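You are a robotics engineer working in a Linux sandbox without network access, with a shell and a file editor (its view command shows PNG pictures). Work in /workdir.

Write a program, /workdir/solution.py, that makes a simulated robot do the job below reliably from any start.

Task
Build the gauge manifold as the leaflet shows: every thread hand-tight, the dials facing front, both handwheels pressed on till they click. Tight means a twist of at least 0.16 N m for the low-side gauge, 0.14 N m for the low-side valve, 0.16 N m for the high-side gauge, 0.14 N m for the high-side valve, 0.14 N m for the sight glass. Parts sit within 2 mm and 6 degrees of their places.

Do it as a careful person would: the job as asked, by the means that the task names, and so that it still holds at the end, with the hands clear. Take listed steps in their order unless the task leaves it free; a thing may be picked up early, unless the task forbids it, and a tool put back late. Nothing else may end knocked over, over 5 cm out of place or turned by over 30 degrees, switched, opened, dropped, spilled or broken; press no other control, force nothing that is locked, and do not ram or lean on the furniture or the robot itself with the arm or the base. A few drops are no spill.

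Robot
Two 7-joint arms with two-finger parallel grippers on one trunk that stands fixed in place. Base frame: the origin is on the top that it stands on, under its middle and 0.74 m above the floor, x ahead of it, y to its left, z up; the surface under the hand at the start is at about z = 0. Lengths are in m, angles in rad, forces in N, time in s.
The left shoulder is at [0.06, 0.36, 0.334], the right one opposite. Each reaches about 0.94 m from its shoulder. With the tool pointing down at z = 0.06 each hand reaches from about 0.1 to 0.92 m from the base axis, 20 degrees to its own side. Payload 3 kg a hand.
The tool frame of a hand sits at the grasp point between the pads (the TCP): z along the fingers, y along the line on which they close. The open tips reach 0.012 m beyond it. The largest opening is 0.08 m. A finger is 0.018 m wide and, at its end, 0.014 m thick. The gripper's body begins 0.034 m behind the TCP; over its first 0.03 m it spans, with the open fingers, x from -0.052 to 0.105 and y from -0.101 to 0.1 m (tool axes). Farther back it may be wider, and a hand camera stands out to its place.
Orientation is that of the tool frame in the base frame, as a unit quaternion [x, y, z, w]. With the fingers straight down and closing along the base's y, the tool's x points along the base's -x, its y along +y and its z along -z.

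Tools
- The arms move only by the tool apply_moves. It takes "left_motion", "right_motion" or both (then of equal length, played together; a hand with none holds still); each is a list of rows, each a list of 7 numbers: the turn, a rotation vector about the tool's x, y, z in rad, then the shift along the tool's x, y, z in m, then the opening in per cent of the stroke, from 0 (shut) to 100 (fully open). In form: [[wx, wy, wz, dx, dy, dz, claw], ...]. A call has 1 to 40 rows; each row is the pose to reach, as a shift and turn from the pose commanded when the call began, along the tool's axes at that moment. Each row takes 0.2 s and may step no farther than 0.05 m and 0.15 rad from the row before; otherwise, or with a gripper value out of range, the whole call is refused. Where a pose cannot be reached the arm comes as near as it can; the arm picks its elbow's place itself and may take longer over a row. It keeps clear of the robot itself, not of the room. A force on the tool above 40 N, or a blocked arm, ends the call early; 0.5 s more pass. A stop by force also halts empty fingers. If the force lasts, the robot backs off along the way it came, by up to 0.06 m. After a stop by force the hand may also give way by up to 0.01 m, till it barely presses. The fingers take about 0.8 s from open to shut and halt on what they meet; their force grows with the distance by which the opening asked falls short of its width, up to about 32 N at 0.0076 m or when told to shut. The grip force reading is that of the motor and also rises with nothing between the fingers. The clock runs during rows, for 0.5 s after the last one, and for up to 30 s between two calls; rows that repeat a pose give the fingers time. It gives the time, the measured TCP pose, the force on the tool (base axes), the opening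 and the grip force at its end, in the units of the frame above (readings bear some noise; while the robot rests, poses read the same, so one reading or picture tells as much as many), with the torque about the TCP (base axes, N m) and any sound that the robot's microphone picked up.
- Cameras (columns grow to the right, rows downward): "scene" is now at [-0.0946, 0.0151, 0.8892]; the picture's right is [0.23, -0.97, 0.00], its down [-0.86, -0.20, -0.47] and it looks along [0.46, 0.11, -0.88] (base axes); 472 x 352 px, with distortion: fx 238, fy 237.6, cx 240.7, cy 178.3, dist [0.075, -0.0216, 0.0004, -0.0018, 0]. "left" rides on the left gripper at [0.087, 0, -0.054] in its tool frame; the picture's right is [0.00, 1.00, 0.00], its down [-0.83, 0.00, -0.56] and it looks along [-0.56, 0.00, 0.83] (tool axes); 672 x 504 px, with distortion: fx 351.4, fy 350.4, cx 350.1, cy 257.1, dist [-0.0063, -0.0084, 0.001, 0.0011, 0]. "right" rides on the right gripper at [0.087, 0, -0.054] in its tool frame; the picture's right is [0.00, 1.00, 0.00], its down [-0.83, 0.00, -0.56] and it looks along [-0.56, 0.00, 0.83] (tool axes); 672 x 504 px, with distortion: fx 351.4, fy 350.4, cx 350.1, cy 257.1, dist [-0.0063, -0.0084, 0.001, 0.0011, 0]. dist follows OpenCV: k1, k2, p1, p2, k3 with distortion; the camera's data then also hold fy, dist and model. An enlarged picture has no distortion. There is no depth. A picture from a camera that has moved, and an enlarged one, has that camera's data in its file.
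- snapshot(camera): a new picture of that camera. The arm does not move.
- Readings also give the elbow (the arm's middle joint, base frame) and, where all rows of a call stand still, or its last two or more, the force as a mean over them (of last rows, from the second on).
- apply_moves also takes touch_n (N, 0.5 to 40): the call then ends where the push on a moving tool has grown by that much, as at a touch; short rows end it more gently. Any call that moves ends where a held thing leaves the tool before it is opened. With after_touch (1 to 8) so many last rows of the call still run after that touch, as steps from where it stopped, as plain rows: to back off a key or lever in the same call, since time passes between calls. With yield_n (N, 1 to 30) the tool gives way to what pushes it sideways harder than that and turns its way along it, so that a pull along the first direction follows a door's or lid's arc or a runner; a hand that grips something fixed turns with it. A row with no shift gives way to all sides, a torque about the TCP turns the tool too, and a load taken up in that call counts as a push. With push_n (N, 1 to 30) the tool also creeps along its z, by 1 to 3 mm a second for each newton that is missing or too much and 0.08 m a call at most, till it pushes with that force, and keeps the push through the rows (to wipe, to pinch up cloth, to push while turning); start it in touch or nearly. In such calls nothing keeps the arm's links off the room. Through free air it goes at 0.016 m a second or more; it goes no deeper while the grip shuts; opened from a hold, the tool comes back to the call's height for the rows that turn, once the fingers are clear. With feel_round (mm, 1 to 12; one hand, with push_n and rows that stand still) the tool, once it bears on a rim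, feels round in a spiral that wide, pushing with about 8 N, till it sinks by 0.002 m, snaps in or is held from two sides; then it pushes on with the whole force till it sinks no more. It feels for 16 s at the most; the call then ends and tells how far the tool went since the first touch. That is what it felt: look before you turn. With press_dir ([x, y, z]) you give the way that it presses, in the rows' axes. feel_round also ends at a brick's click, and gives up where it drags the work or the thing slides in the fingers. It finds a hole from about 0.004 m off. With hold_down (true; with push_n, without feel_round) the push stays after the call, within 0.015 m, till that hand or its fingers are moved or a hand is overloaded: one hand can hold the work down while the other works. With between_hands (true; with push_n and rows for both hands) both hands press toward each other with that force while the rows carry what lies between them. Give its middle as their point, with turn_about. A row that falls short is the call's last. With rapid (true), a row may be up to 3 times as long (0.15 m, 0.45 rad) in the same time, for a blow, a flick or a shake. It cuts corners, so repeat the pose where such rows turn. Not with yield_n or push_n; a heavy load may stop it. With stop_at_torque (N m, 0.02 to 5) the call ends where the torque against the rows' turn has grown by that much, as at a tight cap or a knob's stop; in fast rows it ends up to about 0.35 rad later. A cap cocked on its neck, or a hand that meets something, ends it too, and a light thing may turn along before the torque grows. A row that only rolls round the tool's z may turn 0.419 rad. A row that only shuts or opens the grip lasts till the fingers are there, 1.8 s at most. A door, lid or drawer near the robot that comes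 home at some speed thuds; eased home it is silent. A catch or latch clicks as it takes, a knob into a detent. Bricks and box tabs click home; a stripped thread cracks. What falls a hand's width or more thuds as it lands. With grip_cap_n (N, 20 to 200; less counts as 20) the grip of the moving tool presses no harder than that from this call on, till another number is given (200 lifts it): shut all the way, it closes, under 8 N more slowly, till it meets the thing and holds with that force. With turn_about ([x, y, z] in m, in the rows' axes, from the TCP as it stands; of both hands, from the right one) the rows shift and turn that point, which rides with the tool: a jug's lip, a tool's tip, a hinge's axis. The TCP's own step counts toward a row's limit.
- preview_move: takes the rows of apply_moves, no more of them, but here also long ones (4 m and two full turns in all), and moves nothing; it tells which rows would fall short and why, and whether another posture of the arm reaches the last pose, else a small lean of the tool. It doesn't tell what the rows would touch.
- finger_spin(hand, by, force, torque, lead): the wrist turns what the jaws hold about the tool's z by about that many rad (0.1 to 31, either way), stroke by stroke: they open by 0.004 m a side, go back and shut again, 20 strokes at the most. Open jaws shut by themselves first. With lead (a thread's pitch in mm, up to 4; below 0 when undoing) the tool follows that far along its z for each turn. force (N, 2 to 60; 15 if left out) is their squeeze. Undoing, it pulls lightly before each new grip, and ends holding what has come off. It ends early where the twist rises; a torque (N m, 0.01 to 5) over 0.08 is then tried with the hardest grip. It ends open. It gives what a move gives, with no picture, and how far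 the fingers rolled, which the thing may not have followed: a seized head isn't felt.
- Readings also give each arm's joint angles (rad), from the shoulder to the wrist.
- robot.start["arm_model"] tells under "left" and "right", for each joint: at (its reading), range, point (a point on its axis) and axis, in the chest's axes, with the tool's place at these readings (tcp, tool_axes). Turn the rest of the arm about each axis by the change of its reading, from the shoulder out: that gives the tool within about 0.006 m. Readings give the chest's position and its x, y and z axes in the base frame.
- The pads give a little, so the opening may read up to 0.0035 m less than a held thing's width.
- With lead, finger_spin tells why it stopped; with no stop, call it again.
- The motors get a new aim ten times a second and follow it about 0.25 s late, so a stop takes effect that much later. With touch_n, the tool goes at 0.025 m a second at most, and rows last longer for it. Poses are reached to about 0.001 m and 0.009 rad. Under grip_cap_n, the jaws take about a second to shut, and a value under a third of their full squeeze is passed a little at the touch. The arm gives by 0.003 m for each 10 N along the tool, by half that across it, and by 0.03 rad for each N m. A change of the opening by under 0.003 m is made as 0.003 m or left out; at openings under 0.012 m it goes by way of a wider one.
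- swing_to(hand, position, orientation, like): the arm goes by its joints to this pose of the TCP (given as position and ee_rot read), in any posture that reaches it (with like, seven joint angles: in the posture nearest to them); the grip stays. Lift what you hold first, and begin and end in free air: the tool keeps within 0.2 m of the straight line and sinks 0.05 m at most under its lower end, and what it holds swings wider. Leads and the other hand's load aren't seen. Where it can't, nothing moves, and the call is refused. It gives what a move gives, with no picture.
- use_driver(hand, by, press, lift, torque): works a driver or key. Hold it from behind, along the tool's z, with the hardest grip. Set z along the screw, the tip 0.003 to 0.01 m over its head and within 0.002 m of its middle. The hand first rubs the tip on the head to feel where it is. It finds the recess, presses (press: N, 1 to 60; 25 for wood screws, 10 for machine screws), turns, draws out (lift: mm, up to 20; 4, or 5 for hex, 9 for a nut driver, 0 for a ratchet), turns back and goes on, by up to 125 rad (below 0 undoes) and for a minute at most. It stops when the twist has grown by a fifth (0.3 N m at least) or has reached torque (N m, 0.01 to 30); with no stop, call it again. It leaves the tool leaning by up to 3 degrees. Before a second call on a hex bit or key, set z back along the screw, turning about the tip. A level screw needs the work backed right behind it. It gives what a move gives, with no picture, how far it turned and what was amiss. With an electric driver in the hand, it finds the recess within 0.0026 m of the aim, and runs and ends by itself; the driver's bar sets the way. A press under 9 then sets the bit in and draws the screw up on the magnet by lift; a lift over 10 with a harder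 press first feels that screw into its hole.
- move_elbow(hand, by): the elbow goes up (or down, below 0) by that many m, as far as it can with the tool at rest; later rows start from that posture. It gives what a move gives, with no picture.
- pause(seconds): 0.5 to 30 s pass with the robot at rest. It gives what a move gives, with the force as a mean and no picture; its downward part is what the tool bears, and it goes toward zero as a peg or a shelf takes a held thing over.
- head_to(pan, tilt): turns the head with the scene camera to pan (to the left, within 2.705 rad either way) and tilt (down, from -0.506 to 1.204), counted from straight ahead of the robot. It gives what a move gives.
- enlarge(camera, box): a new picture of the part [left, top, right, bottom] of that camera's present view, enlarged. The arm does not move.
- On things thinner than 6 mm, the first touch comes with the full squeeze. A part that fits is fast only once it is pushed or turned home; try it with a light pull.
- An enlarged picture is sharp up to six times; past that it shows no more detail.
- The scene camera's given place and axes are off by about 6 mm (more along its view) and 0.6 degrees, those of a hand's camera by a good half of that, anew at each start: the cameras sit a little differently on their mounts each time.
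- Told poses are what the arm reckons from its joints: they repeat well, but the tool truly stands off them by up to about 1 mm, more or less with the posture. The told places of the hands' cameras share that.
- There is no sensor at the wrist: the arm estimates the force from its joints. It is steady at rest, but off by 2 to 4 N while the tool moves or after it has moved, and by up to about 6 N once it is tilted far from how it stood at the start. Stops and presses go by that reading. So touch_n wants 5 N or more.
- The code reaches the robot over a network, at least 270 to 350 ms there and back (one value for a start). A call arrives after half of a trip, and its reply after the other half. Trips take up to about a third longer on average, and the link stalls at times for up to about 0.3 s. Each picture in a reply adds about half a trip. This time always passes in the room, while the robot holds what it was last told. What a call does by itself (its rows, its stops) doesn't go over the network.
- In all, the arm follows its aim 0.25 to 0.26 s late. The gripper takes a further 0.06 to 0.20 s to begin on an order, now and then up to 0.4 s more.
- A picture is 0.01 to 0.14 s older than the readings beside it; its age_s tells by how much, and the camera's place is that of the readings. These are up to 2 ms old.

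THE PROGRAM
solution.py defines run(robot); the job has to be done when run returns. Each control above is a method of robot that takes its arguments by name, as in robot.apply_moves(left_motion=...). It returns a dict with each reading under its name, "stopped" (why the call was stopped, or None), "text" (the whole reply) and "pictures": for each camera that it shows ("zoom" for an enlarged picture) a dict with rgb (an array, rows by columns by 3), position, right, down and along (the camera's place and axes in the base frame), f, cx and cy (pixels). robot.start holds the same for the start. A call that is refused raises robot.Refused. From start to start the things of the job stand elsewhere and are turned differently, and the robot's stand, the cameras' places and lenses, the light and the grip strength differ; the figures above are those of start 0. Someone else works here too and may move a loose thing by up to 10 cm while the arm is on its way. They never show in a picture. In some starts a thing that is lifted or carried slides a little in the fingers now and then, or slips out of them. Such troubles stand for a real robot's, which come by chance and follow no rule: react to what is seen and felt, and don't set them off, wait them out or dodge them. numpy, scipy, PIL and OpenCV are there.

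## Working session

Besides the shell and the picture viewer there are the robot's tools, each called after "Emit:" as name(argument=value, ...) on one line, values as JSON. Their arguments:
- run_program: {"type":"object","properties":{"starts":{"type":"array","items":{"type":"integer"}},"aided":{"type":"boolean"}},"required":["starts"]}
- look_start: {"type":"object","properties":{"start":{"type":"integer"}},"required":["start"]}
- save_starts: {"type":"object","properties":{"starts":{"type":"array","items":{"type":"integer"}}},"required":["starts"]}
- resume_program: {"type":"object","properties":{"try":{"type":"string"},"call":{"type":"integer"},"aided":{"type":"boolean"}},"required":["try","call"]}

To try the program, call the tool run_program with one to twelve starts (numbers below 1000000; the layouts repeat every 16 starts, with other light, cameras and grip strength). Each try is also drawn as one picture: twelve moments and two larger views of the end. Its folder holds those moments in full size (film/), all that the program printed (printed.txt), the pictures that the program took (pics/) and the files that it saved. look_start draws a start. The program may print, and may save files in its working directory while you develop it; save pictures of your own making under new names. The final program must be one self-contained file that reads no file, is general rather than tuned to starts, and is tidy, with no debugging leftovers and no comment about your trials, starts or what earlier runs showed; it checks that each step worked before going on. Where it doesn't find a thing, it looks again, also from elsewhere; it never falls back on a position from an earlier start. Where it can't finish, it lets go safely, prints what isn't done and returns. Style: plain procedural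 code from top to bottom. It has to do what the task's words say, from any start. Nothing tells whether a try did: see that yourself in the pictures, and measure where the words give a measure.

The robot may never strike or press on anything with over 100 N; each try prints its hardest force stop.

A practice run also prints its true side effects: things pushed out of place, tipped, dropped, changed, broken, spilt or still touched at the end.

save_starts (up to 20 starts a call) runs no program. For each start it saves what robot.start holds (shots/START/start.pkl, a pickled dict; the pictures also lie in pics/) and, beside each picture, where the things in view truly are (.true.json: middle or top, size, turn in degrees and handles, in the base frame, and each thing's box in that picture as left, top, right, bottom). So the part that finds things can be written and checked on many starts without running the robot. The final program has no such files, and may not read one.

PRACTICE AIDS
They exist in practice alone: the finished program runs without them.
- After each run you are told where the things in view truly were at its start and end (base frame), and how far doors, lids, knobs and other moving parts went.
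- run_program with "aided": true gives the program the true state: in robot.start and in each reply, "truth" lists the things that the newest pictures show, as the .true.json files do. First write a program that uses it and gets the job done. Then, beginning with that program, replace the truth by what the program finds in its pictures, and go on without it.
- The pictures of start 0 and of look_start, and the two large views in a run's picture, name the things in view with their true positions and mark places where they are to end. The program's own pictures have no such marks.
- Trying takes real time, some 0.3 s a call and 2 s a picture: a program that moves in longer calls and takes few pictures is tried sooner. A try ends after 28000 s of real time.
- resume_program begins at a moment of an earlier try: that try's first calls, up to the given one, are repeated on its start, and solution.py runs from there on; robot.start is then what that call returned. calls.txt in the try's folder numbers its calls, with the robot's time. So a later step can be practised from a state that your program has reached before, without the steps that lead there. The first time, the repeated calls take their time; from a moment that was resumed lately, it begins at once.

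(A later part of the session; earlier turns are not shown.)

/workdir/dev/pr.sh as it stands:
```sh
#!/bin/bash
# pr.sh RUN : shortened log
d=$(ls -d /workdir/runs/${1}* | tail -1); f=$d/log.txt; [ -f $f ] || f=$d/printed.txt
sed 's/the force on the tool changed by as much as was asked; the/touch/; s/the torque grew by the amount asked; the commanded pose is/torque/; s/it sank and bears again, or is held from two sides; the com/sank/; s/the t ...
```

```bash
cd /workdir; dev/pr.sh 027_start0 170 | sed -n '52,60p;79,85p;126,136p'; echo; dev/pr.sh 027_start5 170 | sed -n '50,58p;78,98p'
```

```text
[252s #109] glance low valve p20 0.91 at [0.3799 0.0291 0.051 ] tilt 89 ERR [-1.1 0.1 0. ] ttilt 92 tyaw 147.0 yaw 150 moved [ 0.4 -0.2 -0.4]
[256s #110] stop {'touch_n': 6} touch z 0.0191 w 0.0239 F [2.1, 1.5, 0.3]
[259s #113] glance low valve p21 0.95 at [0.3794 0.0298 0.0114] tilt 90 ERR [-0.6 -0.2 0.4] ttilt 90 tyaw 150.0 yaw 150 moved [0.2 0.7 0.3]
[259s #113] plan low valve right cost 3.9 lean 40/50 across 0.024 open 0.039 gc 0.1 goal [0.2545 0.2376 0.04 ]
[274s #121] pick_up low valve p22 scores [0.95 0.95] w 0.0242
[279s #124] glance low valve p23 0.90 at [0.2532 0.2384 0.1026] tilt 2 ERR [ 0.2 -0.6 0.6] ttilt 0 tyaw -36.0 yaw 155 moved [-1.2 1.2 1.2]
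[284s #126] stop {'touch_n': 6} the force on the tool passed its limit at 40 N (the reading z 0.0603 w 0.0239 F [-1.2, 0.1, 3.2]
[284s #127] glance low valve p24 0.92 at [0.2541 0.2383 0.0599] tilt 1 ERR [-0.9 0.3 0.9] ttilt 0 tyaw -35.0 yaw 155 moved [-0.6 0.5 -0. ]
[284s #127] lower_into True depth 0.0071 off [-0.2 0.3]
[517s #228] screw_in high valve turned 2.99
[517s #228] install high valve DONE
[524s #232] look_closely low wheel True p35 scores [0.87 0.93] at [0.1289 0.219 0.0085] tilt 2 ERR [-0.1 -0. 0.5] ttilt 0 tyaw -48.0 yaw -5
[524s #232] plan low wheel right cost 1.5 lean 18/20 across 0.037 open 0.052 gc 0.1 goal [0.2545 0.2376 0.071 ]
low wheel - the hand met something on its way to it
[546s #243] look_closely low wheel True p38 scores [0.93 0.86] at [0.1289 0.2189 0.0085] tilt 2 ERR [-0.1 -0.1 0.5] ttilt 0 tyaw -48.0 yaw 9
[546s #243] plan low wheel right cost 1.9 lean 18/20 across 0.037 open 0.052 gc 0.1 goal [0.2545 0.2376 0.071 ]
[762s #341] pick_up low gauge p62 scores [0.98 0.98 0.98] w 0.0632
[764s #343] glance low gauge p63 0.97 at [0.3652 0.5393 0.0528] tilt 91 ERR [-0.8 0.3 -1.2] ttilt 89 tyaw 60.0 yaw 150 moved [ 0.3 -0.3 -0.3]
[768s #344] stop {'touch_n': 6} touch z 0.0209 w 0.0632 F [0.7, -1.1, -1.4]
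[779s #350] look_closely low gauge True p65 scores [0.98 0.98] at [0.3629 0.5401 0.0116] tilt 91 ERR [-1.1 0.1 -1.4] ttilt 90 tyaw 59.0 yaw 151
[779s #350] plan low gauge left cost 3.7 lean 31/60 across 0.063 open 0.080 gc 0.4 goal [0.3095 0.3146 0.01 ]
[795s #356] stop {'touch_n': 15} the held thing left the tool; the commanded pose is now the z 0.0413 w 0.0 F [1.4, -1.5, 3.1]
low gauge - it could not be lifted
[808s #362] look_closely low gauge True p68 scores [0.99 0.98] at [0.3527 0.5654 0.0117] tilt 91 ERR [-1.3 0.4 -1.3] ttilt 90 tyaw 57.0 yaw 151
[808s #362] plan low gauge left cost 4.2 lean 41/50 across 0.063 open 0.080 gc 0.9 goal [ 0.3095 -0.0754 0.01 ]
[826s #369] pick_up low gauge p69 scores [0.99 0.99 0.98] w 0.0632
[832s #372] glance low gauge p70 0.98 at [ 0.3089 -0.0757 0.0953] tilt 1 ERR [-0.1 -1.7 -0.7] ttilt 1 tyaw -5.0 yaw 90 moved [-0.1 -0.1 0.1]

[216s #88] SWING off left [ 1.01 0.15 -0.03 2.39 -0.02 0.92 -0.05] like [ 0.92 0.09 -0.02 2.56 0. 0.5 -2.24] got [ 0.78 0.09 0.12 2.56 -0.02 0.5 -2.22]
[216s #89] look_closely low valve True p18 scores [0.96 0.95] at [0.3043 0.0021 0.0134] tilt 74 ERR [0.3 0.1 0.4] ttilt 73 tyaw 161.0 yaw -19
[216s #89] plan low valve None
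[216s #89] plan low valve left cost 7.7 lean 6/10 across 0.012 open 0.027 gc 3.4 goal [ 0.1697 -0.0317 0.011 ]
[234s #95] REFUSED it slipped out of the fingers from to None None
low valve - it slipped out of the fingers
[241s #104] take_stock p20
 low gauge at [0.4414 0.0824 0.0131] tilt 90 ERR [-0.6 0.4 0.1] ttilt 90 tyaw 159.0 yaw -111
 high gauge at [ 0.4526 -0.0502 0.0132] tilt 90 ERR [-0.4 -0.2 0.2] ttilt 90 tyaw 142.0 yaw -127
[333s #144] plan_over low valve right sweep 180
[423s #179] stop finger_spin {} tight z 0.0616 w 0.0342 F [-0.4, -1.7, -0.5]
[426s #182] glance low valve p31 0.90 at [0.3555 0.1878 0.0562] tilt 3 ERR [ 0.5 -0.2 0.2] ttilt 0 tyaw 5.0 yaw 63 moved [ 0.4 -0.4 0.2]
[426s #182] screw_in low valve turned 2.99
[426s #182] install low valve DONE
[442s #189] look_closely high valve True p33 scores [0.91 0.96] at [ 0.1442 -0.2059 0.0112] tilt 89 ERR [0.2 0.1 0.2] ttilt 90 tyaw 145.0 yaw 145
[442s #189] plan high valve None
[442s #189] plan high valve left cost 5.9 lean 20/20 across 0.042 open 0.056 gc 2.0 goal [ 0.162 -0.0604 0.011 ]
[460s #195] stop {'touch_n': 15} the held thing left the tool; the commanded pose is now the z 0.0361 w 0.0 F [0.7, -1.7, 1.4]
high valve - it slipped out of the fingers
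[466s #198] SWING off left [ 0.87 0.5 0.51 2.28 0.21 0.21 -1.1 ] like [ 0.35 -0.1 0.28 2.02 0.12 1.15 -0.62] got [ 0.48 -0.1 0.15 2.03 0.1 1.14 -0.6 ]
[468s #205] take_stock p35
 low gauge at [0.4414 0.0824 0.0131] tilt 90 ERR [-0.6 0.4 0.1] ttilt 90 tyaw 159.0 yaw -111
 high gauge at [ 0.4526 -0.0502 0.0132] tilt 90 ERR [-0.4 -0.2 0.2] ttilt 90 tyaw 142.0 yaw -127
 low wheel at [0.2595 0.1625 0.0151] tilt 0 ERR [-2.5 -0.5 7.1] ttilt 0 tyaw -41.0 yaw -7
 high wheel at [0.2237 0.0581 0.0153] tilt 0 ERR [-2.3 0.1 7.3] ttilt 0 tyaw 73.0 yaw 3
 high valve at [ 0.1338 -0.2067 0.0112] tilt 87 ERR [0.8 0.3 0.2] ttilt 90 tyaw 124.0 yaw 124
[481s #210] look_closely high valve True p37 scores [0.9 0.95] at [ 0.134 -0.206 0.0117] tilt 88 ERR [1. 1. 0.7] ttilt 90 tyaw 124.0 yaw 123
[481s #210] plan high valve left cost 4.2 lean 18/70 across 0.024 open 0.039 gc 0.8 goal [ 0.3552 -0.0478 0.04 ]
[498s #217] pick_up high valve p38 scores [0.91 0.89 0.95] w 0.0239
high valve - the left hand is hemmed in
```

```bash
cd /workdir; dev/pr.sh 027_start8 170 | sed -n '132,157p'; echo; dev/pr.sh 027_start11 170 | sed -n '16,22p;100,122p;156,182p'
```

```text
[733s #359] plan low gauge right cost 1.2 lean 9/10 across 0.026 open 0.044 gc 0.0 goal [0.3553 0.1715 0.04 ]
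[753s #369] pick_up low gauge p68 scores [0.98 0.98] w 0.026
[759s #372] glance low gauge p69 0.97 at [0.3547 0.1713 0.1253] tilt 0 ERR [-1.3 1.3 -0.7] ttilt 1 tyaw -90.0 yaw 0 moved [ 0.1 -0.2 -0.5]
[762s #374] stop {'touch_n': 6} touch z 0.1251 w 0.026 F [0.3, 0.0, 0.4]
[768s #375] stop {'push_n': 8, 'feel_round': 4} sank z 0.1188 w 0.026 F [-0.5, -0.2, 1.4]
[768s #376] glance low gauge p70 0.79 at [0.3553 0.173 0.084 ] tilt 0 ERR [ 0.3 1. -1. ] ttilt 0 tyaw -91.0 yaw -1 moved [-0.1 -0. -0.2]
[768s #376] lower_into True depth 0.0080 off [0.1 1.4]
[772s #379] glance low gauge p71 0.70 at [0.3552 0.1715 0.085 ] tilt 0 ERR [ 0.2 -0.5 -0. ] ttilt 0 tyaw -91.0 yaw -1 moved [-0. -0. -0.]
[777s #383] look_closely low gauge True p73 scores [0.7 0.95] at [0.3569 0.1762 0.0823] tilt 3 ERR [ 1.9 4.2 -2.7] ttilt 0 tyaw -91.0 yaw 1
[777s #383] plan low gauge right cost 0.1 lean 3/0 across 0.026 open 0.044 gc 0.0 goal [0.3553 0.1715 0.04 ]
[788s #389] stop {'touch_n': 15} touch z 0.1153 w 0.026 F [-0.6, -1.6, 8.8]
low gauge - it could not be lifted
[798s #395] look_closely low gauge False p76 scores [0. 0.97] at [0.3506 0.1643 0.0812] tilt 17 ERR [ 1.6 3.3 -2.8] ttilt 18 tyaw -107.0 yaw -17
[804s #403] take_stock p77
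 high gauge at [ 0.4303 -0.0472 0.046 ] tilt 1 ERR [ 0.3 -0.2 -0. ] ttilt 0 tyaw 94.0 yaw -175
 low gauge at [0.3682 0.1637 0.046 ] tilt 0 ERR [ 19.2 2.7 -38. ] ttilt 18 tyaw -107.0 yaw 165
[816s #408] look_closely low gauge False p79 scores [0.01 0.95] at [0.3495 0.164 0.0819] tilt 19 ERR [ 0.5 3. -2.1] ttilt 18 tyaw -107.0 yaw 164
[826s #414] look_closely low gauge True p82 scores [0.95 0.97] at [0.3516 0.163 0.0827] tilt 25 ERR [ 2.6 2. -1.3] ttilt 18 tyaw -107.0 yaw 161
[826s #414] plan low gauge left cost 2.1 lean 29/20 across 0.063 open 0.080 gc 0.4 goal [0.4103 0.3145 0.01 ]
[830s #415] SWING off right [ 1.14 0.49 0.02 1.8 -0.4 0.93 -1.2 ] like [ 0.48 -0.11 0.03 1.78 -0.19 1.5 -0.67] got [ 0.61 -0.11 -0.1 1.78 -0.2 1.51 -0.66]
[848s #424] pick_up low gauge p83 scores [0.98 0.95 0.98] w 0.0621
[850s #425] SWING off left [ 0.63 -0.05 0.1 2.55 -0.28 1.09 0.67] like [0.35 0.07 0.11 2.51 0.3 0.85 0.5 ] got [ 0.48 0.07 -0.02 2.51 0.31 0.86 0.49]
[852s #426] SWING off left [ 0.48 0.07 -0.02 2.51 0.31 0.86 0.49] like [ 0.14 0.03 -0.06 2.64 0.17 0.8 0.21] got [ 0.28 0.03 -0.2 2.64 0.18 0.8 0.21]
[852s #427] glance low gauge p84 0.57 at [0.4121 0.314 0.0976] tilt 1 ERR [ 2.1 2. -0.4] ttilt 8 tyaw -74.0 yaw -165 moved [1.2 0.4 1.3]
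low gauge - it sits badly in the fingers
[852s #427] plan low gauge left cost 2.0 lean 20/20 across 0.0621 open 0.078 gc 0.4 goal [0.4103 0.3145 0.01 ]

[66s #28] plan high gauge right cost 0.3 lean 20/20 across 0.026 open 0.044 gc 0.0 goal [ 0.3099 -0.0742 0.01 ]
[66s #28] plan high gauge right cost 0.3 lean 20/20 across 0.026 open 0.044 gc 0.0 goal [ 0.3099 -0.0742 0.01 ]
[88s #32] look_closely sight glass True p11 scores [0.96 0.96] at [0.334 0.0687 0.0112] tilt 1 ERR [-0. 0.7 0.2] ttilt 0 tyaw 170.0 yaw 2
[88s #32] plan sight glass right cost 0.2 lean 1/0 across 0.028 open 0.043 gc 0.1 goal [0.255 0.1208 0.041 ]
sight glass - the fingers did not close on it as they should
[111s #44] look_closely sight glass False p14 scores [0. 0.] at [0.3174 0.1057 0.0338] tilt 19 ERR [-51.6 97.7 22.8] ttilt 0 tyaw 162.0 yaw -165
[118s #53] take_stock p15
[620s #300] look_closely high valve True p43 scores [0.93 0.91] at [0.3501 0.0607 0.0118] tilt 89 ERR [ 0.1 -0.3 0.8] ttilt 90 tyaw -180.0 yaw -179
[620s #300] plan high valve None
[620s #300] plan high valve left cost 6.6 lean 1/0 across 0.024 open 0.039 gc 0.1 goal [ 0.2659 -0.1492 0.011 ]
[644s #308] pick_up high valve p44 scores [0.93 0.93 0.91] w 0.0239
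[646s #309] SWING off left [ 0.71 0.16 0.08 2.66 -0.02 0.34 0.81] like [ 1.31 -0.04 -0.14 2.54 -0.01 0.65 1.17] got [ 1.09 -0.04 0.07 2.54 -0. 0.65 1.17]
[648s #311] glance high valve p45 0.87 at [ 0.2453 -0.1485 0.0482] tilt 93 ERR [ 0.3 -0.5 -1.8] ttilt 91 tyaw -142.0 yaw 179 moved [ 0.5 0.3 -2.6]
[659s #318] look_closely high valve True p47 scores [0.92 0.91] at [ 0.2451 -0.1491 0.0123] tilt 90 ERR [ 0.1 -0.1 1.3] ttilt 90 tyaw 180.0 yaw 179
[659s #318] plan high valve left cost 3.5 lean 40/50 across 0.024 open 0.039 gc 0.1 goal [0.2549 0.0028 0.04 ]
[674s #325] pick_up high valve p48 scores [0.91 0.92 0.91] w 0.0241
[679s #328] glance high valve p49 0.84 at [0.2538 0.002 0.1013] tilt 3 ERR [-0.2 0. 0.3] ttilt 0 tyaw 45.0 yaw -155 moved [-1.5 -1.2 0.4]
[683s #330] stop {'touch_n': 6} touch z 0.0683 w 0.0241 F [0.4, -0.1, 0.2]
[687s #331] stop {'push_n': 8, 'feel_round': 4} sank z 0.061 w 0.0241 F [0.7, 0.5, 0.0]
[687s #332] glance high valve p50 0.86 at [0.2534 0.0007 0.0603] tilt 1 ERR [-1.6 -1.3 1.3] ttilt 0 tyaw 44.0 yaw -155 moved [-0.9 -0.7 0.5]
[687s #332] lower_into True depth 0.0067 off [-1.3 -1.9]
[691s #335] glance high valve p51 0.92 at [0.2551 0.0027 0.0599] tilt 2 ERR [0.1 0.7 0.9] ttilt 0 tyaw 44.0 yaw -135 moved [ 0.2 -0.2 0.9]
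[691s #335] plan_over high valve left sweep 60
[903s #494] glance high valve p52 0.88 at [0.2548 0.0027 0.0565] tilt 4 ERR [-0.2 0.7 0.5] ttilt 0 tyaw 132.0 yaw 11 moved [-0.1 -0.1 0.5]
high valve - it did not get tight
[914s #500] look_closely high valve True p54 scores [0.8 0.88] at [0.255 0.0018 0.0588] tilt 1 ERR [-0. -0.2 2.8] ttilt 0 tyaw 132.0 yaw 20
[914s #500] plan_over high valve left sweep 60
[920s #502] SWING off left [ 1.07 -0.07 0.09 2.54 -0.31 0.9 -0.7 ] like [ 1.16 0.02 -0.08 2.71 0. 0.41 1.07] got [ 0.96 0.02 0.1 2.7 -0. 0.42 1.07]
[1094s #641] glance high valve p55 0.89 at [0.2549 0.0024 0.0585] tilt 4 ERR [-0.1 0.4 2.5] ttilt 0 tyaw 141.0 yaw 82 moved [-0. -0.4 2.5]
high valve - it did not get tight
[1255s #724] stop {'push_n': 8, 'feel_round': 4} sank z 0.0838 w 0.0374 F [-2.1, -3.9, 1.6]
[1255s #725] glance high wheel p74 0.90 at [0.2543 0.0017 0.0775] tilt 3 ERR [-0.7 -0.3 1.5] ttilt 2 tyaw 20.0 yaw -15 moved [-0.1 -0.9 0.8]
[1255s #725] lower_into True depth 0.0076 off [-0.8 -1.4]
[1258s #728] glance high wheel p75 0.89 at [0.255 0.003 0.0763] tilt 2 ERR [-0. 1. 0.3] ttilt 0 tyaw 20.0 yaw -13 moved [0. 0.2 1.2]
[1258s #728] plan_over high wheel right sweep 0
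[1266s #731] stop {'touch_n': 6} touch ['heard: snap'] z 0.0954 w 0.0 F [1.9, -4.2, -0.9]
[1268s #733] glance high wheel p76 0.90 at [0.2547 0.0026 0.0754] tilt 2 ERR [-0.3 0.6 1.4] ttilt 0 tyaw 20.0 yaw -3 moved [-0.2 -0.2 1.3]
[1268s #733] install high wheel DONE
[1274s #737] look_closely low gauge True p78 scores [0.93 0.94] at [0.2938 0.2827 0.0449] tilt 7 ERR [-1.2 2.7 -1.1] ttilt 0 tyaw -54.0 yaw 36
[1274s #737] plan low gauge right cost 1.6 lean 13/10 across 0.063 open 0.080 gc 0.4 goal [0.31 0.3158 0.01 ]
[1289s #744] pick_up low gauge p79 scores [0.93 0.93 0.94] w 0.0617
[1290s #746] glance low gauge p80 0.77 at [0.3103 0.3171 0.0961] tilt 1 ERR [-0.7 3.1 -1.9] ttilt 7 tyaw -30.0 yaw 60 moved [0.7 1.1 0.8]
[1294s #748] stop {'touch_n': 6} touch z 0.0816 w 0.0617 F [1.6, -3.1, 0.3]
[1312s #749] stop {'push_n': 8, 'feel_round': 4} None z 0.0815 w 0.0619 F [1.8, -0.7, 4.0]
[1312s #750] glance low gauge p81 0.79 at [0.3121 0.3161 0.0603] tilt 0 ERR [ 0.1 3.1 -1.7] ttilt 8 tyaw -30.0 yaw 60 moved [ 0.2 0.4 -0.5]
[1312s #750] lower_into False depth 0.0017 off [2.2 0.1]
[1314s #752] glance low gauge p82 0.80 at [0.3105 0.3148 0.0956] tilt 0 ERR [-0.5 3.8 -1.4] ttilt 8 tyaw -30.0 yaw 60 moved [ 0.1 0.1 -0.8]
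[1318s #754] stop {'touch_n': 6} touch z 0.0815 w 0.0619 F [1.1, -2.5, 0.7]
[1335s #755] stop {'push_n': 8, 'feel_round': 4} None z 0.0813 w 0.0619 F [-0.2, 0.8, 6.9]
[1335s #756] glance low gauge p83 0.79 at [0.3106 0.316 0.0599] tilt 2 ERR [-0.4 4. -2.1] ttilt 9 tyaw -30.0 yaw 60 moved [0.1 0.1 0.5]
[1335s #756] lower_into False depth 0.0021 off [-0.3 -0.9]
[1337s #758] glance low gauge p84 0.79 at [0.3115 0.3143 0.0956] tilt 2 ERR [-0.5 4.3 -1.4] ttilt 9 tyaw -30.0 yaw 60 moved [0.1 0.1 0.1]
[1341s #760] stop {'touch_n': 6} touch z 0.0813 w 0.0619 F [-1.5, -2.2, -0.2]
[1359s #761] stop {'push_n': 8, 'feel_round': 4} None z 0.0812 w 0.0619 F [-2.1, -1.1, 5.9]
[1359s #762] glance low gauge p85 0.77 at [0.3109 0.3167 0.0603] tilt 2 ERR [-0.1 4.7 -1.7] ttilt 9 tyaw -30.0 yaw 60 moved [-0.1 -0.3 0.3]
[1359s #762] lower_into False depth 0.0017 off [ 0.3 -0.2]
low gauge - it would not go in
```

```bash
cd /workdir && wc -l sol/*.py && cat sol/a_model.py sol/b_arm.py
```

```text
  228 sol/a_model.py
  230 sol/b_arm.py
  333 sol/c_vision.py
  150 sol/d_look.py
  196 sol/e_plan.py
  355 sol/f_task.py
 1492 total
"""Builds the gauge manifold in the leaflet's order: sight glass, valves, handwheels, gauges.

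Poses are 4 x 4 matrices in the base frame. A part's own z runs from its foot up its axis, and a
gauge's dial faces along its own -x. The bench's frame lies on the table under the manifold's middle.
"""
import itertools

import cv2
import numpy as np
from scipy.ndimage import gaussian_filter, map_coordinates
from scipy.optimize import least_squares
from scipy.sparse.csgraph import dijkstra
from scipy.spatial.transform import Rotation

X, Y, Z = np.eye(3)
PI = np.pi
HANDS = ("left", "right")
inv = np.linalg.inv
norm = np.linalg.norm

# What the program knows: the robot's latest reply, the cameras, the arms, the bench and the parts.
S = {}


class Setback(Exception):
    """A step did not work out; the part is looked at again and the step is planned anew."""


# ---------------------------------------------------------------- poses and solids

def frame(position=(0, 0, 0), turn=(0, 0, 0)):
    """Pose(s) from position(s) and rotation vector(s)."""
    position, turn = np.broadcast_arrays(np.array(position, float), np.array(turn, float))
    pose = np.zeros(position.shape[:-1] + (4, 4))
    pose[..., :3, :3] = Rotation.from_rotvec(turn.reshape(-1, 3).copy()).as_matrix().reshape(position.shape + (3,))
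    pose[..., :3, 3] = position
    pose[..., 3, 3] = 1
    return pose


def about(axis, degrees):
    return frame(turn=np.multiply.outer(np.radians(degrees), axis))


def along(axis, length):
    return frame(np.multiply.outer(length, axis))


def apply(pose, points):
    return points @ np.swapaxes(pose[..., :3, :3], -1, -2) + pose[..., None, :3, 3]


def turn_of(pose):
    return Rotation.from_matrix(pose[..., :3, :3]).as_rotvec()


def tilt_of(pose):
    """Degrees between a pose's z and the vertical."""
    return np.degrees(np.arccos(np.clip(pose[..., 2, 2], -1, 1)))


def yaw_of(pose):
    return np.degrees(np.arctan2(pose[1, 0] - pose[0, 1], pose[0, 0] + pose[1, 1]))


def box(x0, x1, y0, y1, z0, z1, paint="", at=np.eye(4)):
    """A solid is (pose, half sizes, corners, whether it is round, paint)."""
    low, high = np.array([x0, y0, z0]), np.array([x1, y1, z1])
    half = (high - low) / 2
    return at @ frame(low + half), half, half * list(itertools.product((-1, 1), repeat=3)), False, paint


def drum(radius, z0, z1, paint="", at=np.eye(4), sides=24):
    half = np.array([radius, radius, (z1 - z0) / 2])
    angles = np.arange(sides) * 2 * PI / sides
    corners = half * [(np.sin(a), np.cos(a), end) for a in angles for end in (-1, 1)]
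    return at @ along(Z, (z0 + z1) / 2), half, corners, True, paint


def placed(pose, solids):
    return [(pose @ solid[0],) + solid[1:] for solid in solids]


def corners_of(solids):
    return np.vstack([apply(solid[0], solid[2]) for solid in solids])


def gap(points, solids):
    """Distance from each point to the nearest solid, up to 0.15 m; below 0 inside one."""
    flat = np.ascontiguousarray(points.reshape(-1, 3).T, np.float32)
    nearest = np.full(flat.shape[1], 0.15, np.float32)
    low, high = flat.min(1, initial=9), flat.max(1, initial=-9)
    for pose, half, _, is_round, _ in solids:
        extent = np.abs(pose[:3, :3]) @ half + 0.15
        if (pose[:3, 3] - extent > high).any() or (pose[:3, 3] + extent < low).any():
            continue
        local = np.abs(np.float32(pose[:3, :3].T) @ (flat - np.float32(pose[:3, 3:])))
        if is_round:
            local = np.stack([np.sqrt(local[0] ** 2 + local[1] ** 2), local[2]])
        out = local - np.float32(half[-len(local):, None])
        distance = np.sqrt((np.maximum(out, 0) ** 2).sum(0)) + np.minimum(out.max(0), 0)
        np.minimum(nearest, distance, out=nearest)
    return nearest.reshape(points.shape[:-1])


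# ---------------------------------------------------------------- the parts, the bench and the robot

DIAL = along(Z, 0.0605) @ about(Y, -90)
# bands: where the pads may bear (from, to, width, cost); rests: how it can lie on the table, the handiest way first;
# sink: how far it drops into its hole; seat: height of its foot when it is home; turns: of its thread;
# head: how it is turned (height of the tool, opening, width, the sweeps of a stroke in degrees, angle between its flats).
KINDS = {
    "glass": dict(
        shape=[drum(0.008, 0, 0.009, "brass"), drum(0.0138, 0.009, 0.022, "brass"),
               drum(0.0083, 0.0212, 0.0214), drum(0.003, 0.0214, 0.0216, "brass")],
        size=0.036, bands=[(0.009, 0.022, 0.028, 0)], sink=0.005, seat=0.037, turns=3.5,
        head=(0.0605, 0.042, 0.028, (180, 120, 60), PI / 3),
        rests=[about(Y, 0), about(Y, 56), about(Y, 90), about(Y, 180)]),
    "valve": dict(
        shape=[drum(0.006, 0, 0.0095, "brass"), drum(0.006, 0.0095, 0.011, "colour"), drum(0.0127, 0.011, 0.024, "colour", sides=6),
               drum(0.0075, 0.024, 0.030, "colour"), drum(0.004, 0.030, 0.042, "brass")],
        size=0.052, bands=[(0.011, 0.024, 0.024, 0), (0.024, 0.030, 0.015, 1.5), (0, 0.0095, 0.012, 2)],
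        sink=0.008, seat=0.035, turns=3.0, head=(0.062, 0.038, 0.024, (180, 120, 60), PI / 3),
        rests=[about(Y, 90), about(Y, 0)]),
    "wheel": dict(
        shape=[drum(0.0184, 0, 0.016, "colour"), drum(0.0095, 0.016, 0.0162)],
        size=0.044, bands=[(0, 0.016, 0.037, 0)], sink=0.010, seat=0.066,
        rests=[about(Y, 0), about(Y, 90), about(Y, 180)]),
    "gauge": dict(
        shape=[drum(0.005, 0, 0.010, "brass"), box(-0.007, 0.007, -0.007, 0.007, 0.010, 0.029, "brass"),
               drum(0.0315, -0.013, 0.013, "colour", DIAL), drum(0.027, 0.013, 0.0132, "", DIAL)],
        size=0.125, sink=0.007, seat=0.036, turns=3.0, head=(0.117, 0.08, 0.026, (195,), PI),
        rests=[about(Y, 90), about(Y, -90), about(Y, 0), about(X, 64), about(X, -64)]),
}

TOP = 0.046
STEM_TOP = 0.077
RACK_TOP = 0.016
# In the leaflet's order: kind, colour and the mouth of the part's place in the bench's frame.
PARTS = {
    "sight glass": ("glass", "brass", (0, 0, TOP)),
    "low-side valve": ("valve", "blue", (0, 0.118, TOP)),
    "high-side valve": ("valve", "red", (0, -0.118, TOP)),
    "low-side handwheel": ("wheel", "blue", (0, 0.118, STEM_TOP)),
    "high-side handwheel": ("wheel", "red", (0, -0.118, STEM_TOP)),
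    "low-side gauge": ("gauge", "blue", (0, 0.052, TOP)),
    "high-side gauge": ("gauge", "red", (0, -0.052, TOP)),
}
# Where the racks have holes for each kind of part.
RACK_HOLES = {"gauge": [(0.055, 0.195), (0.055, -0.195)], "valve": [(-0.02, 0.195), (-0.02, -0.195)], "glass": [(-0.08, -0.195)], "wheel": []}

# The flat tops that the cameras are aligned on: rectangles (x0, x1, y0, y1, z) and holes (x, y, z, radius).
TOPS = [(-0.018, 0.018, -0.138, 0.138, TOP), (-0.1, 0.1, 0.177, 0.213, RACK_TOP), (-0.1, 0.1, -0.213, -0.177, RACK_TOP)]
HOLES = ([(0, 0, TOP, 0.0082), (-0.08, -0.195, RACK_TOP, 0.0082)]
         + [(0, side * y, TOP, radius) for side in (-1, 1) for y, radius in ((0.052, 0.0051), (0.118, 0.0062))]
         + [(x, side * 0.195, RACK_TOP, radius) for side in (-1, 1) for x, radius in ((0.055, 0.0051), (-0.02, 0.0062))])

BOARD = box(0, 0.012, -0.212, 0.212, 0, 0.304, "any", about(Y, 29))
MANIFOLD = [box(-0.041, 0.041, -0.099, 0.099, 0, 0.007, "blue"), box(-0.018, 0.018, -0.138, 0.138, 0.006, TOP, "mirror")]
MANIFOLD += [drum(radius, 0.018, length, "brass", frame((0, y, 0.026), -Y * PI / 2))
             for y in (-0.045, 0, 0.045) for radius, length in ((0.0115, 0.031), (0.0095, 0.05))]
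RACKS = [box(x0, x1, y0, y1, 0, z) for x0, x1, y0, y1, z in TOPS[1:]]
# The leak tester beside the racks: pump, nitrogen tap, panel, four hoses and their chart.
TESTER = [box(0.042, 0.265, -0.384, -0.292, 0, 0.009), box(0.047, 0.128, -0.378, -0.298, 0, 0.087),
          box(0.055, 0.124, -0.37, -0.322, 0.08, 0.102, "brass"), drum(0.044, 0.124, 0.265, "any", frame((0, -0.337, 0.051), Y * PI / 2)),
          box(0.035, 0.14, -0.48, -0.423, 0, 0.07, "brass"), box(0.04, 0.17, -0.76, -0.505, 0, 0.12, "any")]
TESTER += [box(x - 0.013, x + 0.013, -0.9, y, 0, 0.017, "any")
           for x, y in ((-0.138, -0.276), (-0.093, -0.386), (-0.048, -0.321), (-0.003, -0.406))]
TESTER += placed(frame((0.187, -0.62, 0)), [BOARD])
ROOM = [box(-2, 2, -2, 2, -1, 0), box(0.385, 2, -2, 2, 0, 2), box(-2, 2, 0.615, 2, 0, 2)]

# The camera's post and the arms' pedestals.
STANDS = [drum(0.048, 0, 0.07), box(-0.12, 0.045, -0.04, 0.04, 0.06, 0.11), drum(0.028, 0.1, 1.0, "", about(Y, -8))]
for side in (-1, 1):
    STANDS += [drum(0.08, 0, 0.14, "", frame((0.06, side * 0.36, 0))), drum(0.065, 0, 0.08, "", frame((-0.01, side * 0.32, 0))),
               drum(0.065, 0.14, 0.24, "", frame((0.06, side * 0.36, 0))), drum(0.11, 0.24, 0.42, "", frame((0.06, side * 0.36, 0)))]
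PARKED = {hand: frame((0.3, side * 0.38, 0.68), Y * PI) for hand, side in zip(HANDS, (1, -1))}
PARKED_ARM = {hand: [box(-0.2, 0.12, -0.12, 0.12, 0.42, 1.1, "", along(Y, pose[1, 3])),
                     box(0.12, 0.38, -0.11, 0.11, 0.66, 1.1, "", along(Y, pose[1, 3]))] for hand, pose in PARKED.items()}

# The hand as balls (x, y, z, radius) in the tool's frame; a finger's y counts from its pad.
FINGER = np.array([(x, y, z, 0.003) for x in (-0.006, 0, 0.006) for y in (0.003, 0.011) for z in (0.009, 0.002, -0.005)]
                  + [(0, 0.013, -0.014, 0.009), (0, 0.018, -0.026, 0.011)])
PALM = np.array([(x, y, -0.043, 0.012) for x in (-0.008, 0.008) for y in np.linspace(-0.092, 0.092, 13)]
                + [(0, y, -0.078, 0.032) for y in np.linspace(-0.076, 0.076, 7)]
                + [(-0.046, y, z, 0.009) for y in (-0.011, 0, 0.011) for z in (-0.052, -0.066, -0.079)]
                + [(0.089, 0, -0.066, 0.025), (0.06, 0, -0.081, 0.012), (0, 0, -0.14, 0.052), (0, 0, -0.185, 0.052)]
                + [(x, y, -0.128, 0.032) for x in (-0.016, 0.016) for y in (-0.07, 0.07)])


def kind_of(name):
    return KINDS[PARTS[name][0]]


def mouth_of(name):
    return S["bench"] @ frame(PARTS[name][2])


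def home_of(name):
    """The part's pose when it is fastened."""
    return S["bench"] @ frame(PARTS[name][2][:2] + (kind_of(name)["seat"],))


def things(*left_out):
    """The solids on the table: the bench's fixtures, the leaflet and the parts whose places are known."""
    solids = placed(S["bench"], MANIFOLD + RACKS + TESTER) + placed(S["leaflet"], [BOARD]) + STANDS
    for name, pose in S["at"].items():
        if name not in left_out:
            solids += [solid[:4] + (PARTS[name][1] if solid[4] == "colour" else solid[4],)
                       for solid in placed(pose, kind_of(name)["shape"])]
    return solids


def obstacles(*left_out):
    if "bench" not in S:
        return STANDS + [box(0.3, 2, -2, 2, 0, 0.26)]
    return things(*left_out) + placed(S["bench"], ROOM)


def hand_balls(opening):
    finger = FINGER + [0, opening / 2, 0, 0]
    return np.vstack([finger, finger * [1, -1, 1, 1], PALM])


def clearance(tools, balls, solids):
    return (gap(apply(tools, balls[:, :3]), solids) - balls[:, 3]).min(-1)


# ---------------------------------------------------------------- the arms

HOVER = along(Z, -0.06)
LIFT = along(Z, 0.07)
ABOVE = along(Z, 0.04)


def call(control, **arguments):
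    """Uses one of the robot's controls and keeps its readings."""
    plain = {key: np.asarray(value).tolist() for key, value in arguments.items()}
    try:
        reply = getattr(S["robot"], control)(**plain)
    except S["robot"].Refused as refusal:
        raise Setback(f"{control} was refused: {refusal}") from None
    S["reply"] = {**S["reply"], **reply}
    S["clicked"] |= any("heard" in line and ("snap" in line or "click" in line) for line in reply["text"].splitlines())
    if S["held"] and "left the tool" in str(reply.get("stopped")):
        S["held"] = None
        raise Setback("it slipped out of the fingers")
    return reply


def tool(hand):
    return frame(S["reply"][hand + "_position"], Rotation.from_quat(S["reply"][hand + "_ee_rot"]).as_rotvec())


def joints(hand):
    return np.array(S["reply"][hand + "_joint angles"])


def width(hand):
    return S["reply"][hand + "_gripper_width"]


def read_arm(hand):
    model, chest = S["reply"]["arm_model"][hand], np.array(S["reply"]["chest position"])
    axes = np.array(model["axis"]) / norm(model["axis"], axis=1)[:, None]
    low, high = np.array(model["range"]).T
    tcp = frame(model["tcp"] + chest, Rotation.from_matrix(np.transpose(model["tool_axes"])).as_rotvec())
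    return dict(at=np.array(model["at"]), low=low, high=high, points=model["point"] + chest, axes=axes, tcp=tcp,
                cross=np.cross(np.eye(3), axes[:, None]))


def forward(hand, angles):
    """For rows of joint angles: the tool's poses, and each joint's axis and a point on it."""
    arm = S["arm"][hand]
    pose = np.tile(np.eye(4), (len(angles), 1, 1))
    axes, points = np.empty((2, len(angles), 7, 3))
    for j, turn in enumerate((angles - arm["at"]).T[:, :, None, None]):
        rotation, cross = pose[:, :3, :3], arm["cross"][j]
        axes[:, j] = rotation @ arm["axes"][j]
        points[:, j] = rotation @ arm["points"][j] + pose[:, :3, 3]
        pose[:, :3, :3] = rotation @ (np.eye(3) + np.sin(turn) * cross + (1 - np.cos(turn)) * (cross @ cross))
        pose[:, :3, 3] = points[:, j] - pose[:, :3, :3] @ arm["points"][j]
    return pose @ arm["tcp"], axes, points


def solve(hand, goals, angles, steps, ease=0.0):
    """Joint angles for tool poses, eased off the joints' ends, and the room left to them (below 0: not reached)."""
    arm, swivel = S["arm"][hand], angles * np.eye(7)[2]
    for step in range(steps):
        pose, axes, points = forward(hand, angles)
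        twist = np.cross(pose[:, :3, :3], goals[:, :3, :3], axis=1).sum(2) / 2
        cosine = ((pose[:, :3, :3] * goals[:, :3, :3]).sum((1, 2)) - 1) / 2
        sine = norm(twist, axis=1) + 1e-9
        error = np.hstack([goals[:, :3, 3] - pose[:, :3, 3], 0.3 * twist * (np.arctan2(sine, cosine) / sine)[:, None]])
        columns = np.concatenate([np.cross(axes, pose[:, None, :3, 3] - points), 0.3 * axes], 2)
        rows = columns.transpose(0, 2, 1)
        pull = np.exp(4 * (arm["low"] - angles)) - np.exp(4 * (angles - arm["high"])) + (swivel - angles) * [0, 0, 0.08, 0, 0.03, 0, 0]
        pull = pull[..., None] * ease * (step < steps - 5)
        change = (columns @ np.linalg.solve(rows @ columns + 1e-4 * np.eye(6), error[..., None] - rows @ pull) + pull)[..., 0]
        angles = np.clip(angles + change / np.maximum(1, 2 * np.abs(change).max(1))[:, None], arm["low"], arm["high"])
    room = np.minimum(angles - arm["low"], arm["high"] - angles).min(1)
    return angles, np.where(norm(error, axis=1) < 1e-3, room, -1)


def link_clearance(hand, angles, solids):
    """The least distance of elbow, forearm and wrist from the solids and from the other, parked arm."""
    poses, axes, points = forward(hand, angles)
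    forearm = axes[:, 4] * np.sign((axes[:, 4] * (points[:, 3] - points[:, 4])).sum(1))[:, None]
    balls = [(points[:, 3] + side * axes[:, 3], 0.07) for side in (-0.055, 0.055)]
    balls += [(points[:, 4] + back * forearm, 0.066) for back in (0, 0.16, 0.24, 0.32)]
    balls += [(points[:, 4] + back * forearm + 0.075 * axes[:, 5], 0.052) for back in (0, 0.07, 0.14)]
    balls += [(points[:, 6] - back * poses[:, :3, 2], 0.055) for back in (0.05, 0.11, 0.15)]
    centres, radii = zip(*balls)
    return (gap(np.stack(centres, 1), solids + PARKED_ARM[other(hand)]) - radii).min(1)


def other(hand):
    return HANDS[1 - HANDS.index(hand)]


def postures(hand, chains, solids):
    """For each chain of tool poses: the posture at its last pose, and a cost (infinite if it can't be followed)."""
    arm = S["arm"][hand]
    offset = chains[:, 0, :3, 3] - 0.21 * chains[:, 0, :3, 2] - arm["points"][0]
    heading = np.arctan2(offset[:, 1], offset[:, 0]) * arm["axes"][0, 2]
    seeds = np.array([[-0.8 * swivel, 0.3, swivel, 2.2, 0, 1, (arm["low"][6] + arm["high"][6]) / 2 + roll]
                      for swivel in (-1.1, 0, 1.1) for roll in (-1.9, 0, 1.9)])
    angles = (seeds + heading[:, None, None] * np.eye(7)[0]).reshape(-1, 7)
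    room, space = np.ones((2, len(angles)))
    for k in range(chains.shape[1]):
        live = room > 0.1
        goals = np.repeat(chains[:, k], len(seeds), 0)[live]
        angles[live], left = solve(hand, goals, angles[live], 9 if k else 30, 0.15 if k else 0.6)
        room[live] = np.minimum(room[live], left)
        space[live] = np.minimum(space[live], link_clearance(hand, angles[live], solids))
    cost = (4 * np.maximum(0.45 - room, 0) + 25 * np.maximum(0.06 - space, 0) + np.maximum(0.7 - angles[:, 3], 0)
            + 3 * np.maximum(0.55 - forward(hand, angles)[2][:, 3, 2], 0) + 0.1 * np.abs(angles[:, [2, 4]]).sum(1)
            + 0.06 * norm(angles - joints(hand), axis=1))
    cost = np.where((room > 0.1) & (space > 0.02), cost, np.inf).reshape(-1, len(seeds))
    return angles.reshape(-1, len(seeds), 7)[np.arange(len(chains)), cost.argmin(1)], cost.min(1)


def find_route(hand, goal, balls, solids, whim):
    """Postures from the present one to the goal between which the arm can swing without touching anything; or None."""
    arm, dice, ends = S["arm"][hand], S["dice"], np.array([joints(hand), goal])
    end_poses = forward(hand, ends)[0]

    def gaps(angles):
        poses = forward(hand, angles)[0]
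        return poses, np.c_[link_clearance(hand, angles, solids), clearance(poses, balls, solids + PARKED_ARM[other(hand)])]

    def squeeze(angles):
        """Up to 0 where the arm keeps a good distance from everything, 1 where it is as near as it ever may be."""
        poses, free = gaps(angles)
        away = norm(poses[:, None, :3, 3] - end_poses[:, :3, 3], axis=2)
        wanted = np.minimum(0.028, (end_gaps - 0.002 + 0.15 * away[..., None]).min(1))
        return ((wanted - free) / (0.6 * np.maximum(wanted, 0) + 0.001)).max(1)

    end_gaps = gaps(ends)[1]
    shifts = np.vstack([np.outer([0.08, 0.08, 0.16, 0.16, 0.28, 0.28], Z), dice.uniform((-0.08, -0.2, 0), (0.22, 0.2, 0.28), (60, 3))])
    near_ends = solve(hand, frame(shifts) @ np.tile(end_poses, (33, 1, 1)), np.tile(ends, (33, 1)), 20, 0.2)[0]
    midway = near_ends[::2] + dice.uniform(0.2, 0.8, (33, 1)) * (near_ends[1::2] - near_ends[::2])
    aloft = forward(hand, midway)[0]
    aloft[:, :3, 3] = np.clip(aloft[:, :3, 3], dice.uniform((0.25, -0.3, 0.25), (0.4, -0.1, 0.45), (33, 3)), (0.45, 0.4, 0.7))
    stops = np.vstack([near_ends, midway + dice.normal(0, 0.25, (33, 7)), solve(hand, aloft, midway, 20, 0.4)[0]])
    stops = np.clip(stops, arm["low"] + 0.1, arm["high"] - 0.1)
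    stops = np.vstack([ends, stops[squeeze(stops) < 0]])
    lengths = norm(stops[:, None] - stops, axis=2) + 0.3 + whim * dice.random((len(stops),) * 2)
    lengths += 5 * forward(hand, stops)[0][:, 2, 3] * bool(S["held"])
    checked = set()
    for _ in range(600):
        way, route = dijkstra(lengths, indices=1, return_predecessors=True)[1], [0]
        if way[0] < 0:
            break
        while route[-1] != 1:
            route.append(way[route[-1]])
        legs = set(zip(route[1:], route)) - checked
        if not legs:
            return stops[route]
        for a, b in legs:
            pinch = squeeze(np.linspace(stops[a], stops[b], int(np.abs(stops[a] - stops[b]).max() / 0.05) + 3)).max()
            lengths[a, b] += np.inf if pinch > 1 else 3 * max(pinch, 0)
        checked |= legs
    return None


def swing(hand, start, goal, halvings=2):
    """Swings from one posture to the next, in shorter swings where the tool's way would bulge or sag; tells whether it could."""
    poses = forward(hand, np.linspace(start, goal, 11))[0]
    way, middle = poses[:, :3, 3], (start + goal) / 2
    if np.abs(goal - start).max() < 0.01:
        return True
    if norm(way - np.linspace(way[0], way[-1], 11), axis=1).max() > 0.1 or way[:, 2].min() < way[[0, -1], 2].min() - 0.03:
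        return swing(hand, start, middle, halvings) and swing(hand, middle, goal, halvings)
    try:
        reply = call("swing_to", hand=hand, position=way[-1], orientation=Rotation.from_matrix(poses[-1, :3, :3]).as_quat(), like=goal)
    except Setback:
        return halvings > 0 and swing(hand, start, middle, halvings - 1) and swing(hand, middle, goal, halvings - 1)
    if reply["stopped"] or norm(tool(hand)[:3, 3] - way[-1]) > 0.01:
        raise Setback(f"the {hand} arm's swing fell short: {reply['stopped']}")
    return True


def travel(hand, goal):
    """Takes the hand, with what it holds, through free air to a posture."""
    balls, held = hand_balls(width(hand)), S["held"]
    if held:
        points = apply(held["pose"], corners_of(kind_of(held["name"])["shape"])[::5])
        balls = np.vstack([balls, np.c_[points, np.full(len(points), 0.003)]])
    for way_out in (LIFT @ tool(hand),) if held else (tool(hand) @ HOVER, LIFT @ tool(hand) @ HOVER):
        if clearance(tool(hand), balls, obstacles()) < 0.012:
            move(hand, way_out, touch_n=12)
    if clearance(tool(hand), balls, obstacles()) < 0.003:
        raise Setback(f"the {hand} hand is hemmed in")
    for whim in (0, 2, 5, 10):
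        route = find_route(hand, goal, balls, obstacles(), whim)
        if route is not None:
            S["parked"].discard(hand)
            if all(swing(hand, start, end) for start, end in zip(route, route[1:])):
                return
    raise Setback(f"the {hand} arm found no way to its goal")


def park(hand):
    if hand not in S["parked"]:
        travel(hand, postures(hand, PARKED[hand][None, None], [])[0][0])
        S["parked"].add(hand)


def play(hand, steps, **options):
    """Plays rows of (turn, shift) with the opening as it was last asked."""
    rows = [list(step) + [100 * S["opening"][hand] / 0.08] for step in steps]
    return call("apply_moves", **{hand + "_motion": rows}, **options)


def set_opening(hand, opening):
    S["opening"][hand] = min(opening, 0.08)
    play(hand, np.zeros((1, 6)))


def move(hand, goal, **options):
    """Moves the tool in a straight line; tells whether it got there."""
    change = inv(tool(hand)) @ goal
    step = np.r_[turn_of(change), change[:3, 3]]
    count = min(int(max(norm(step[:3]) / 0.1, norm(step[3:]) / 0.015)) + 1, 40)
    play(hand, np.linspace(0, step, count + 1)[1:], **options)
    miss = inv(goal) @ tool(hand)
    return norm(miss[:3, 3]) < 0.003 and norm(turn_of(miss)) < 0.05


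def roll(hand, angle, pace=0.35, **options):
    """Rolls the tool round its own z; returns how far it went."""
    before, count = tool(hand), int(abs(angle) / pace) + 1
    play(hand, np.linspace(0, [0, 0, angle, 0, 0, 0], count + 1)[1:], **options)
    gone = np.radians(yaw_of(inv(before) @ tool(hand)))
    return (gone - angle / 2 + PI) % (2 * PI) - PI + angle / 2
```

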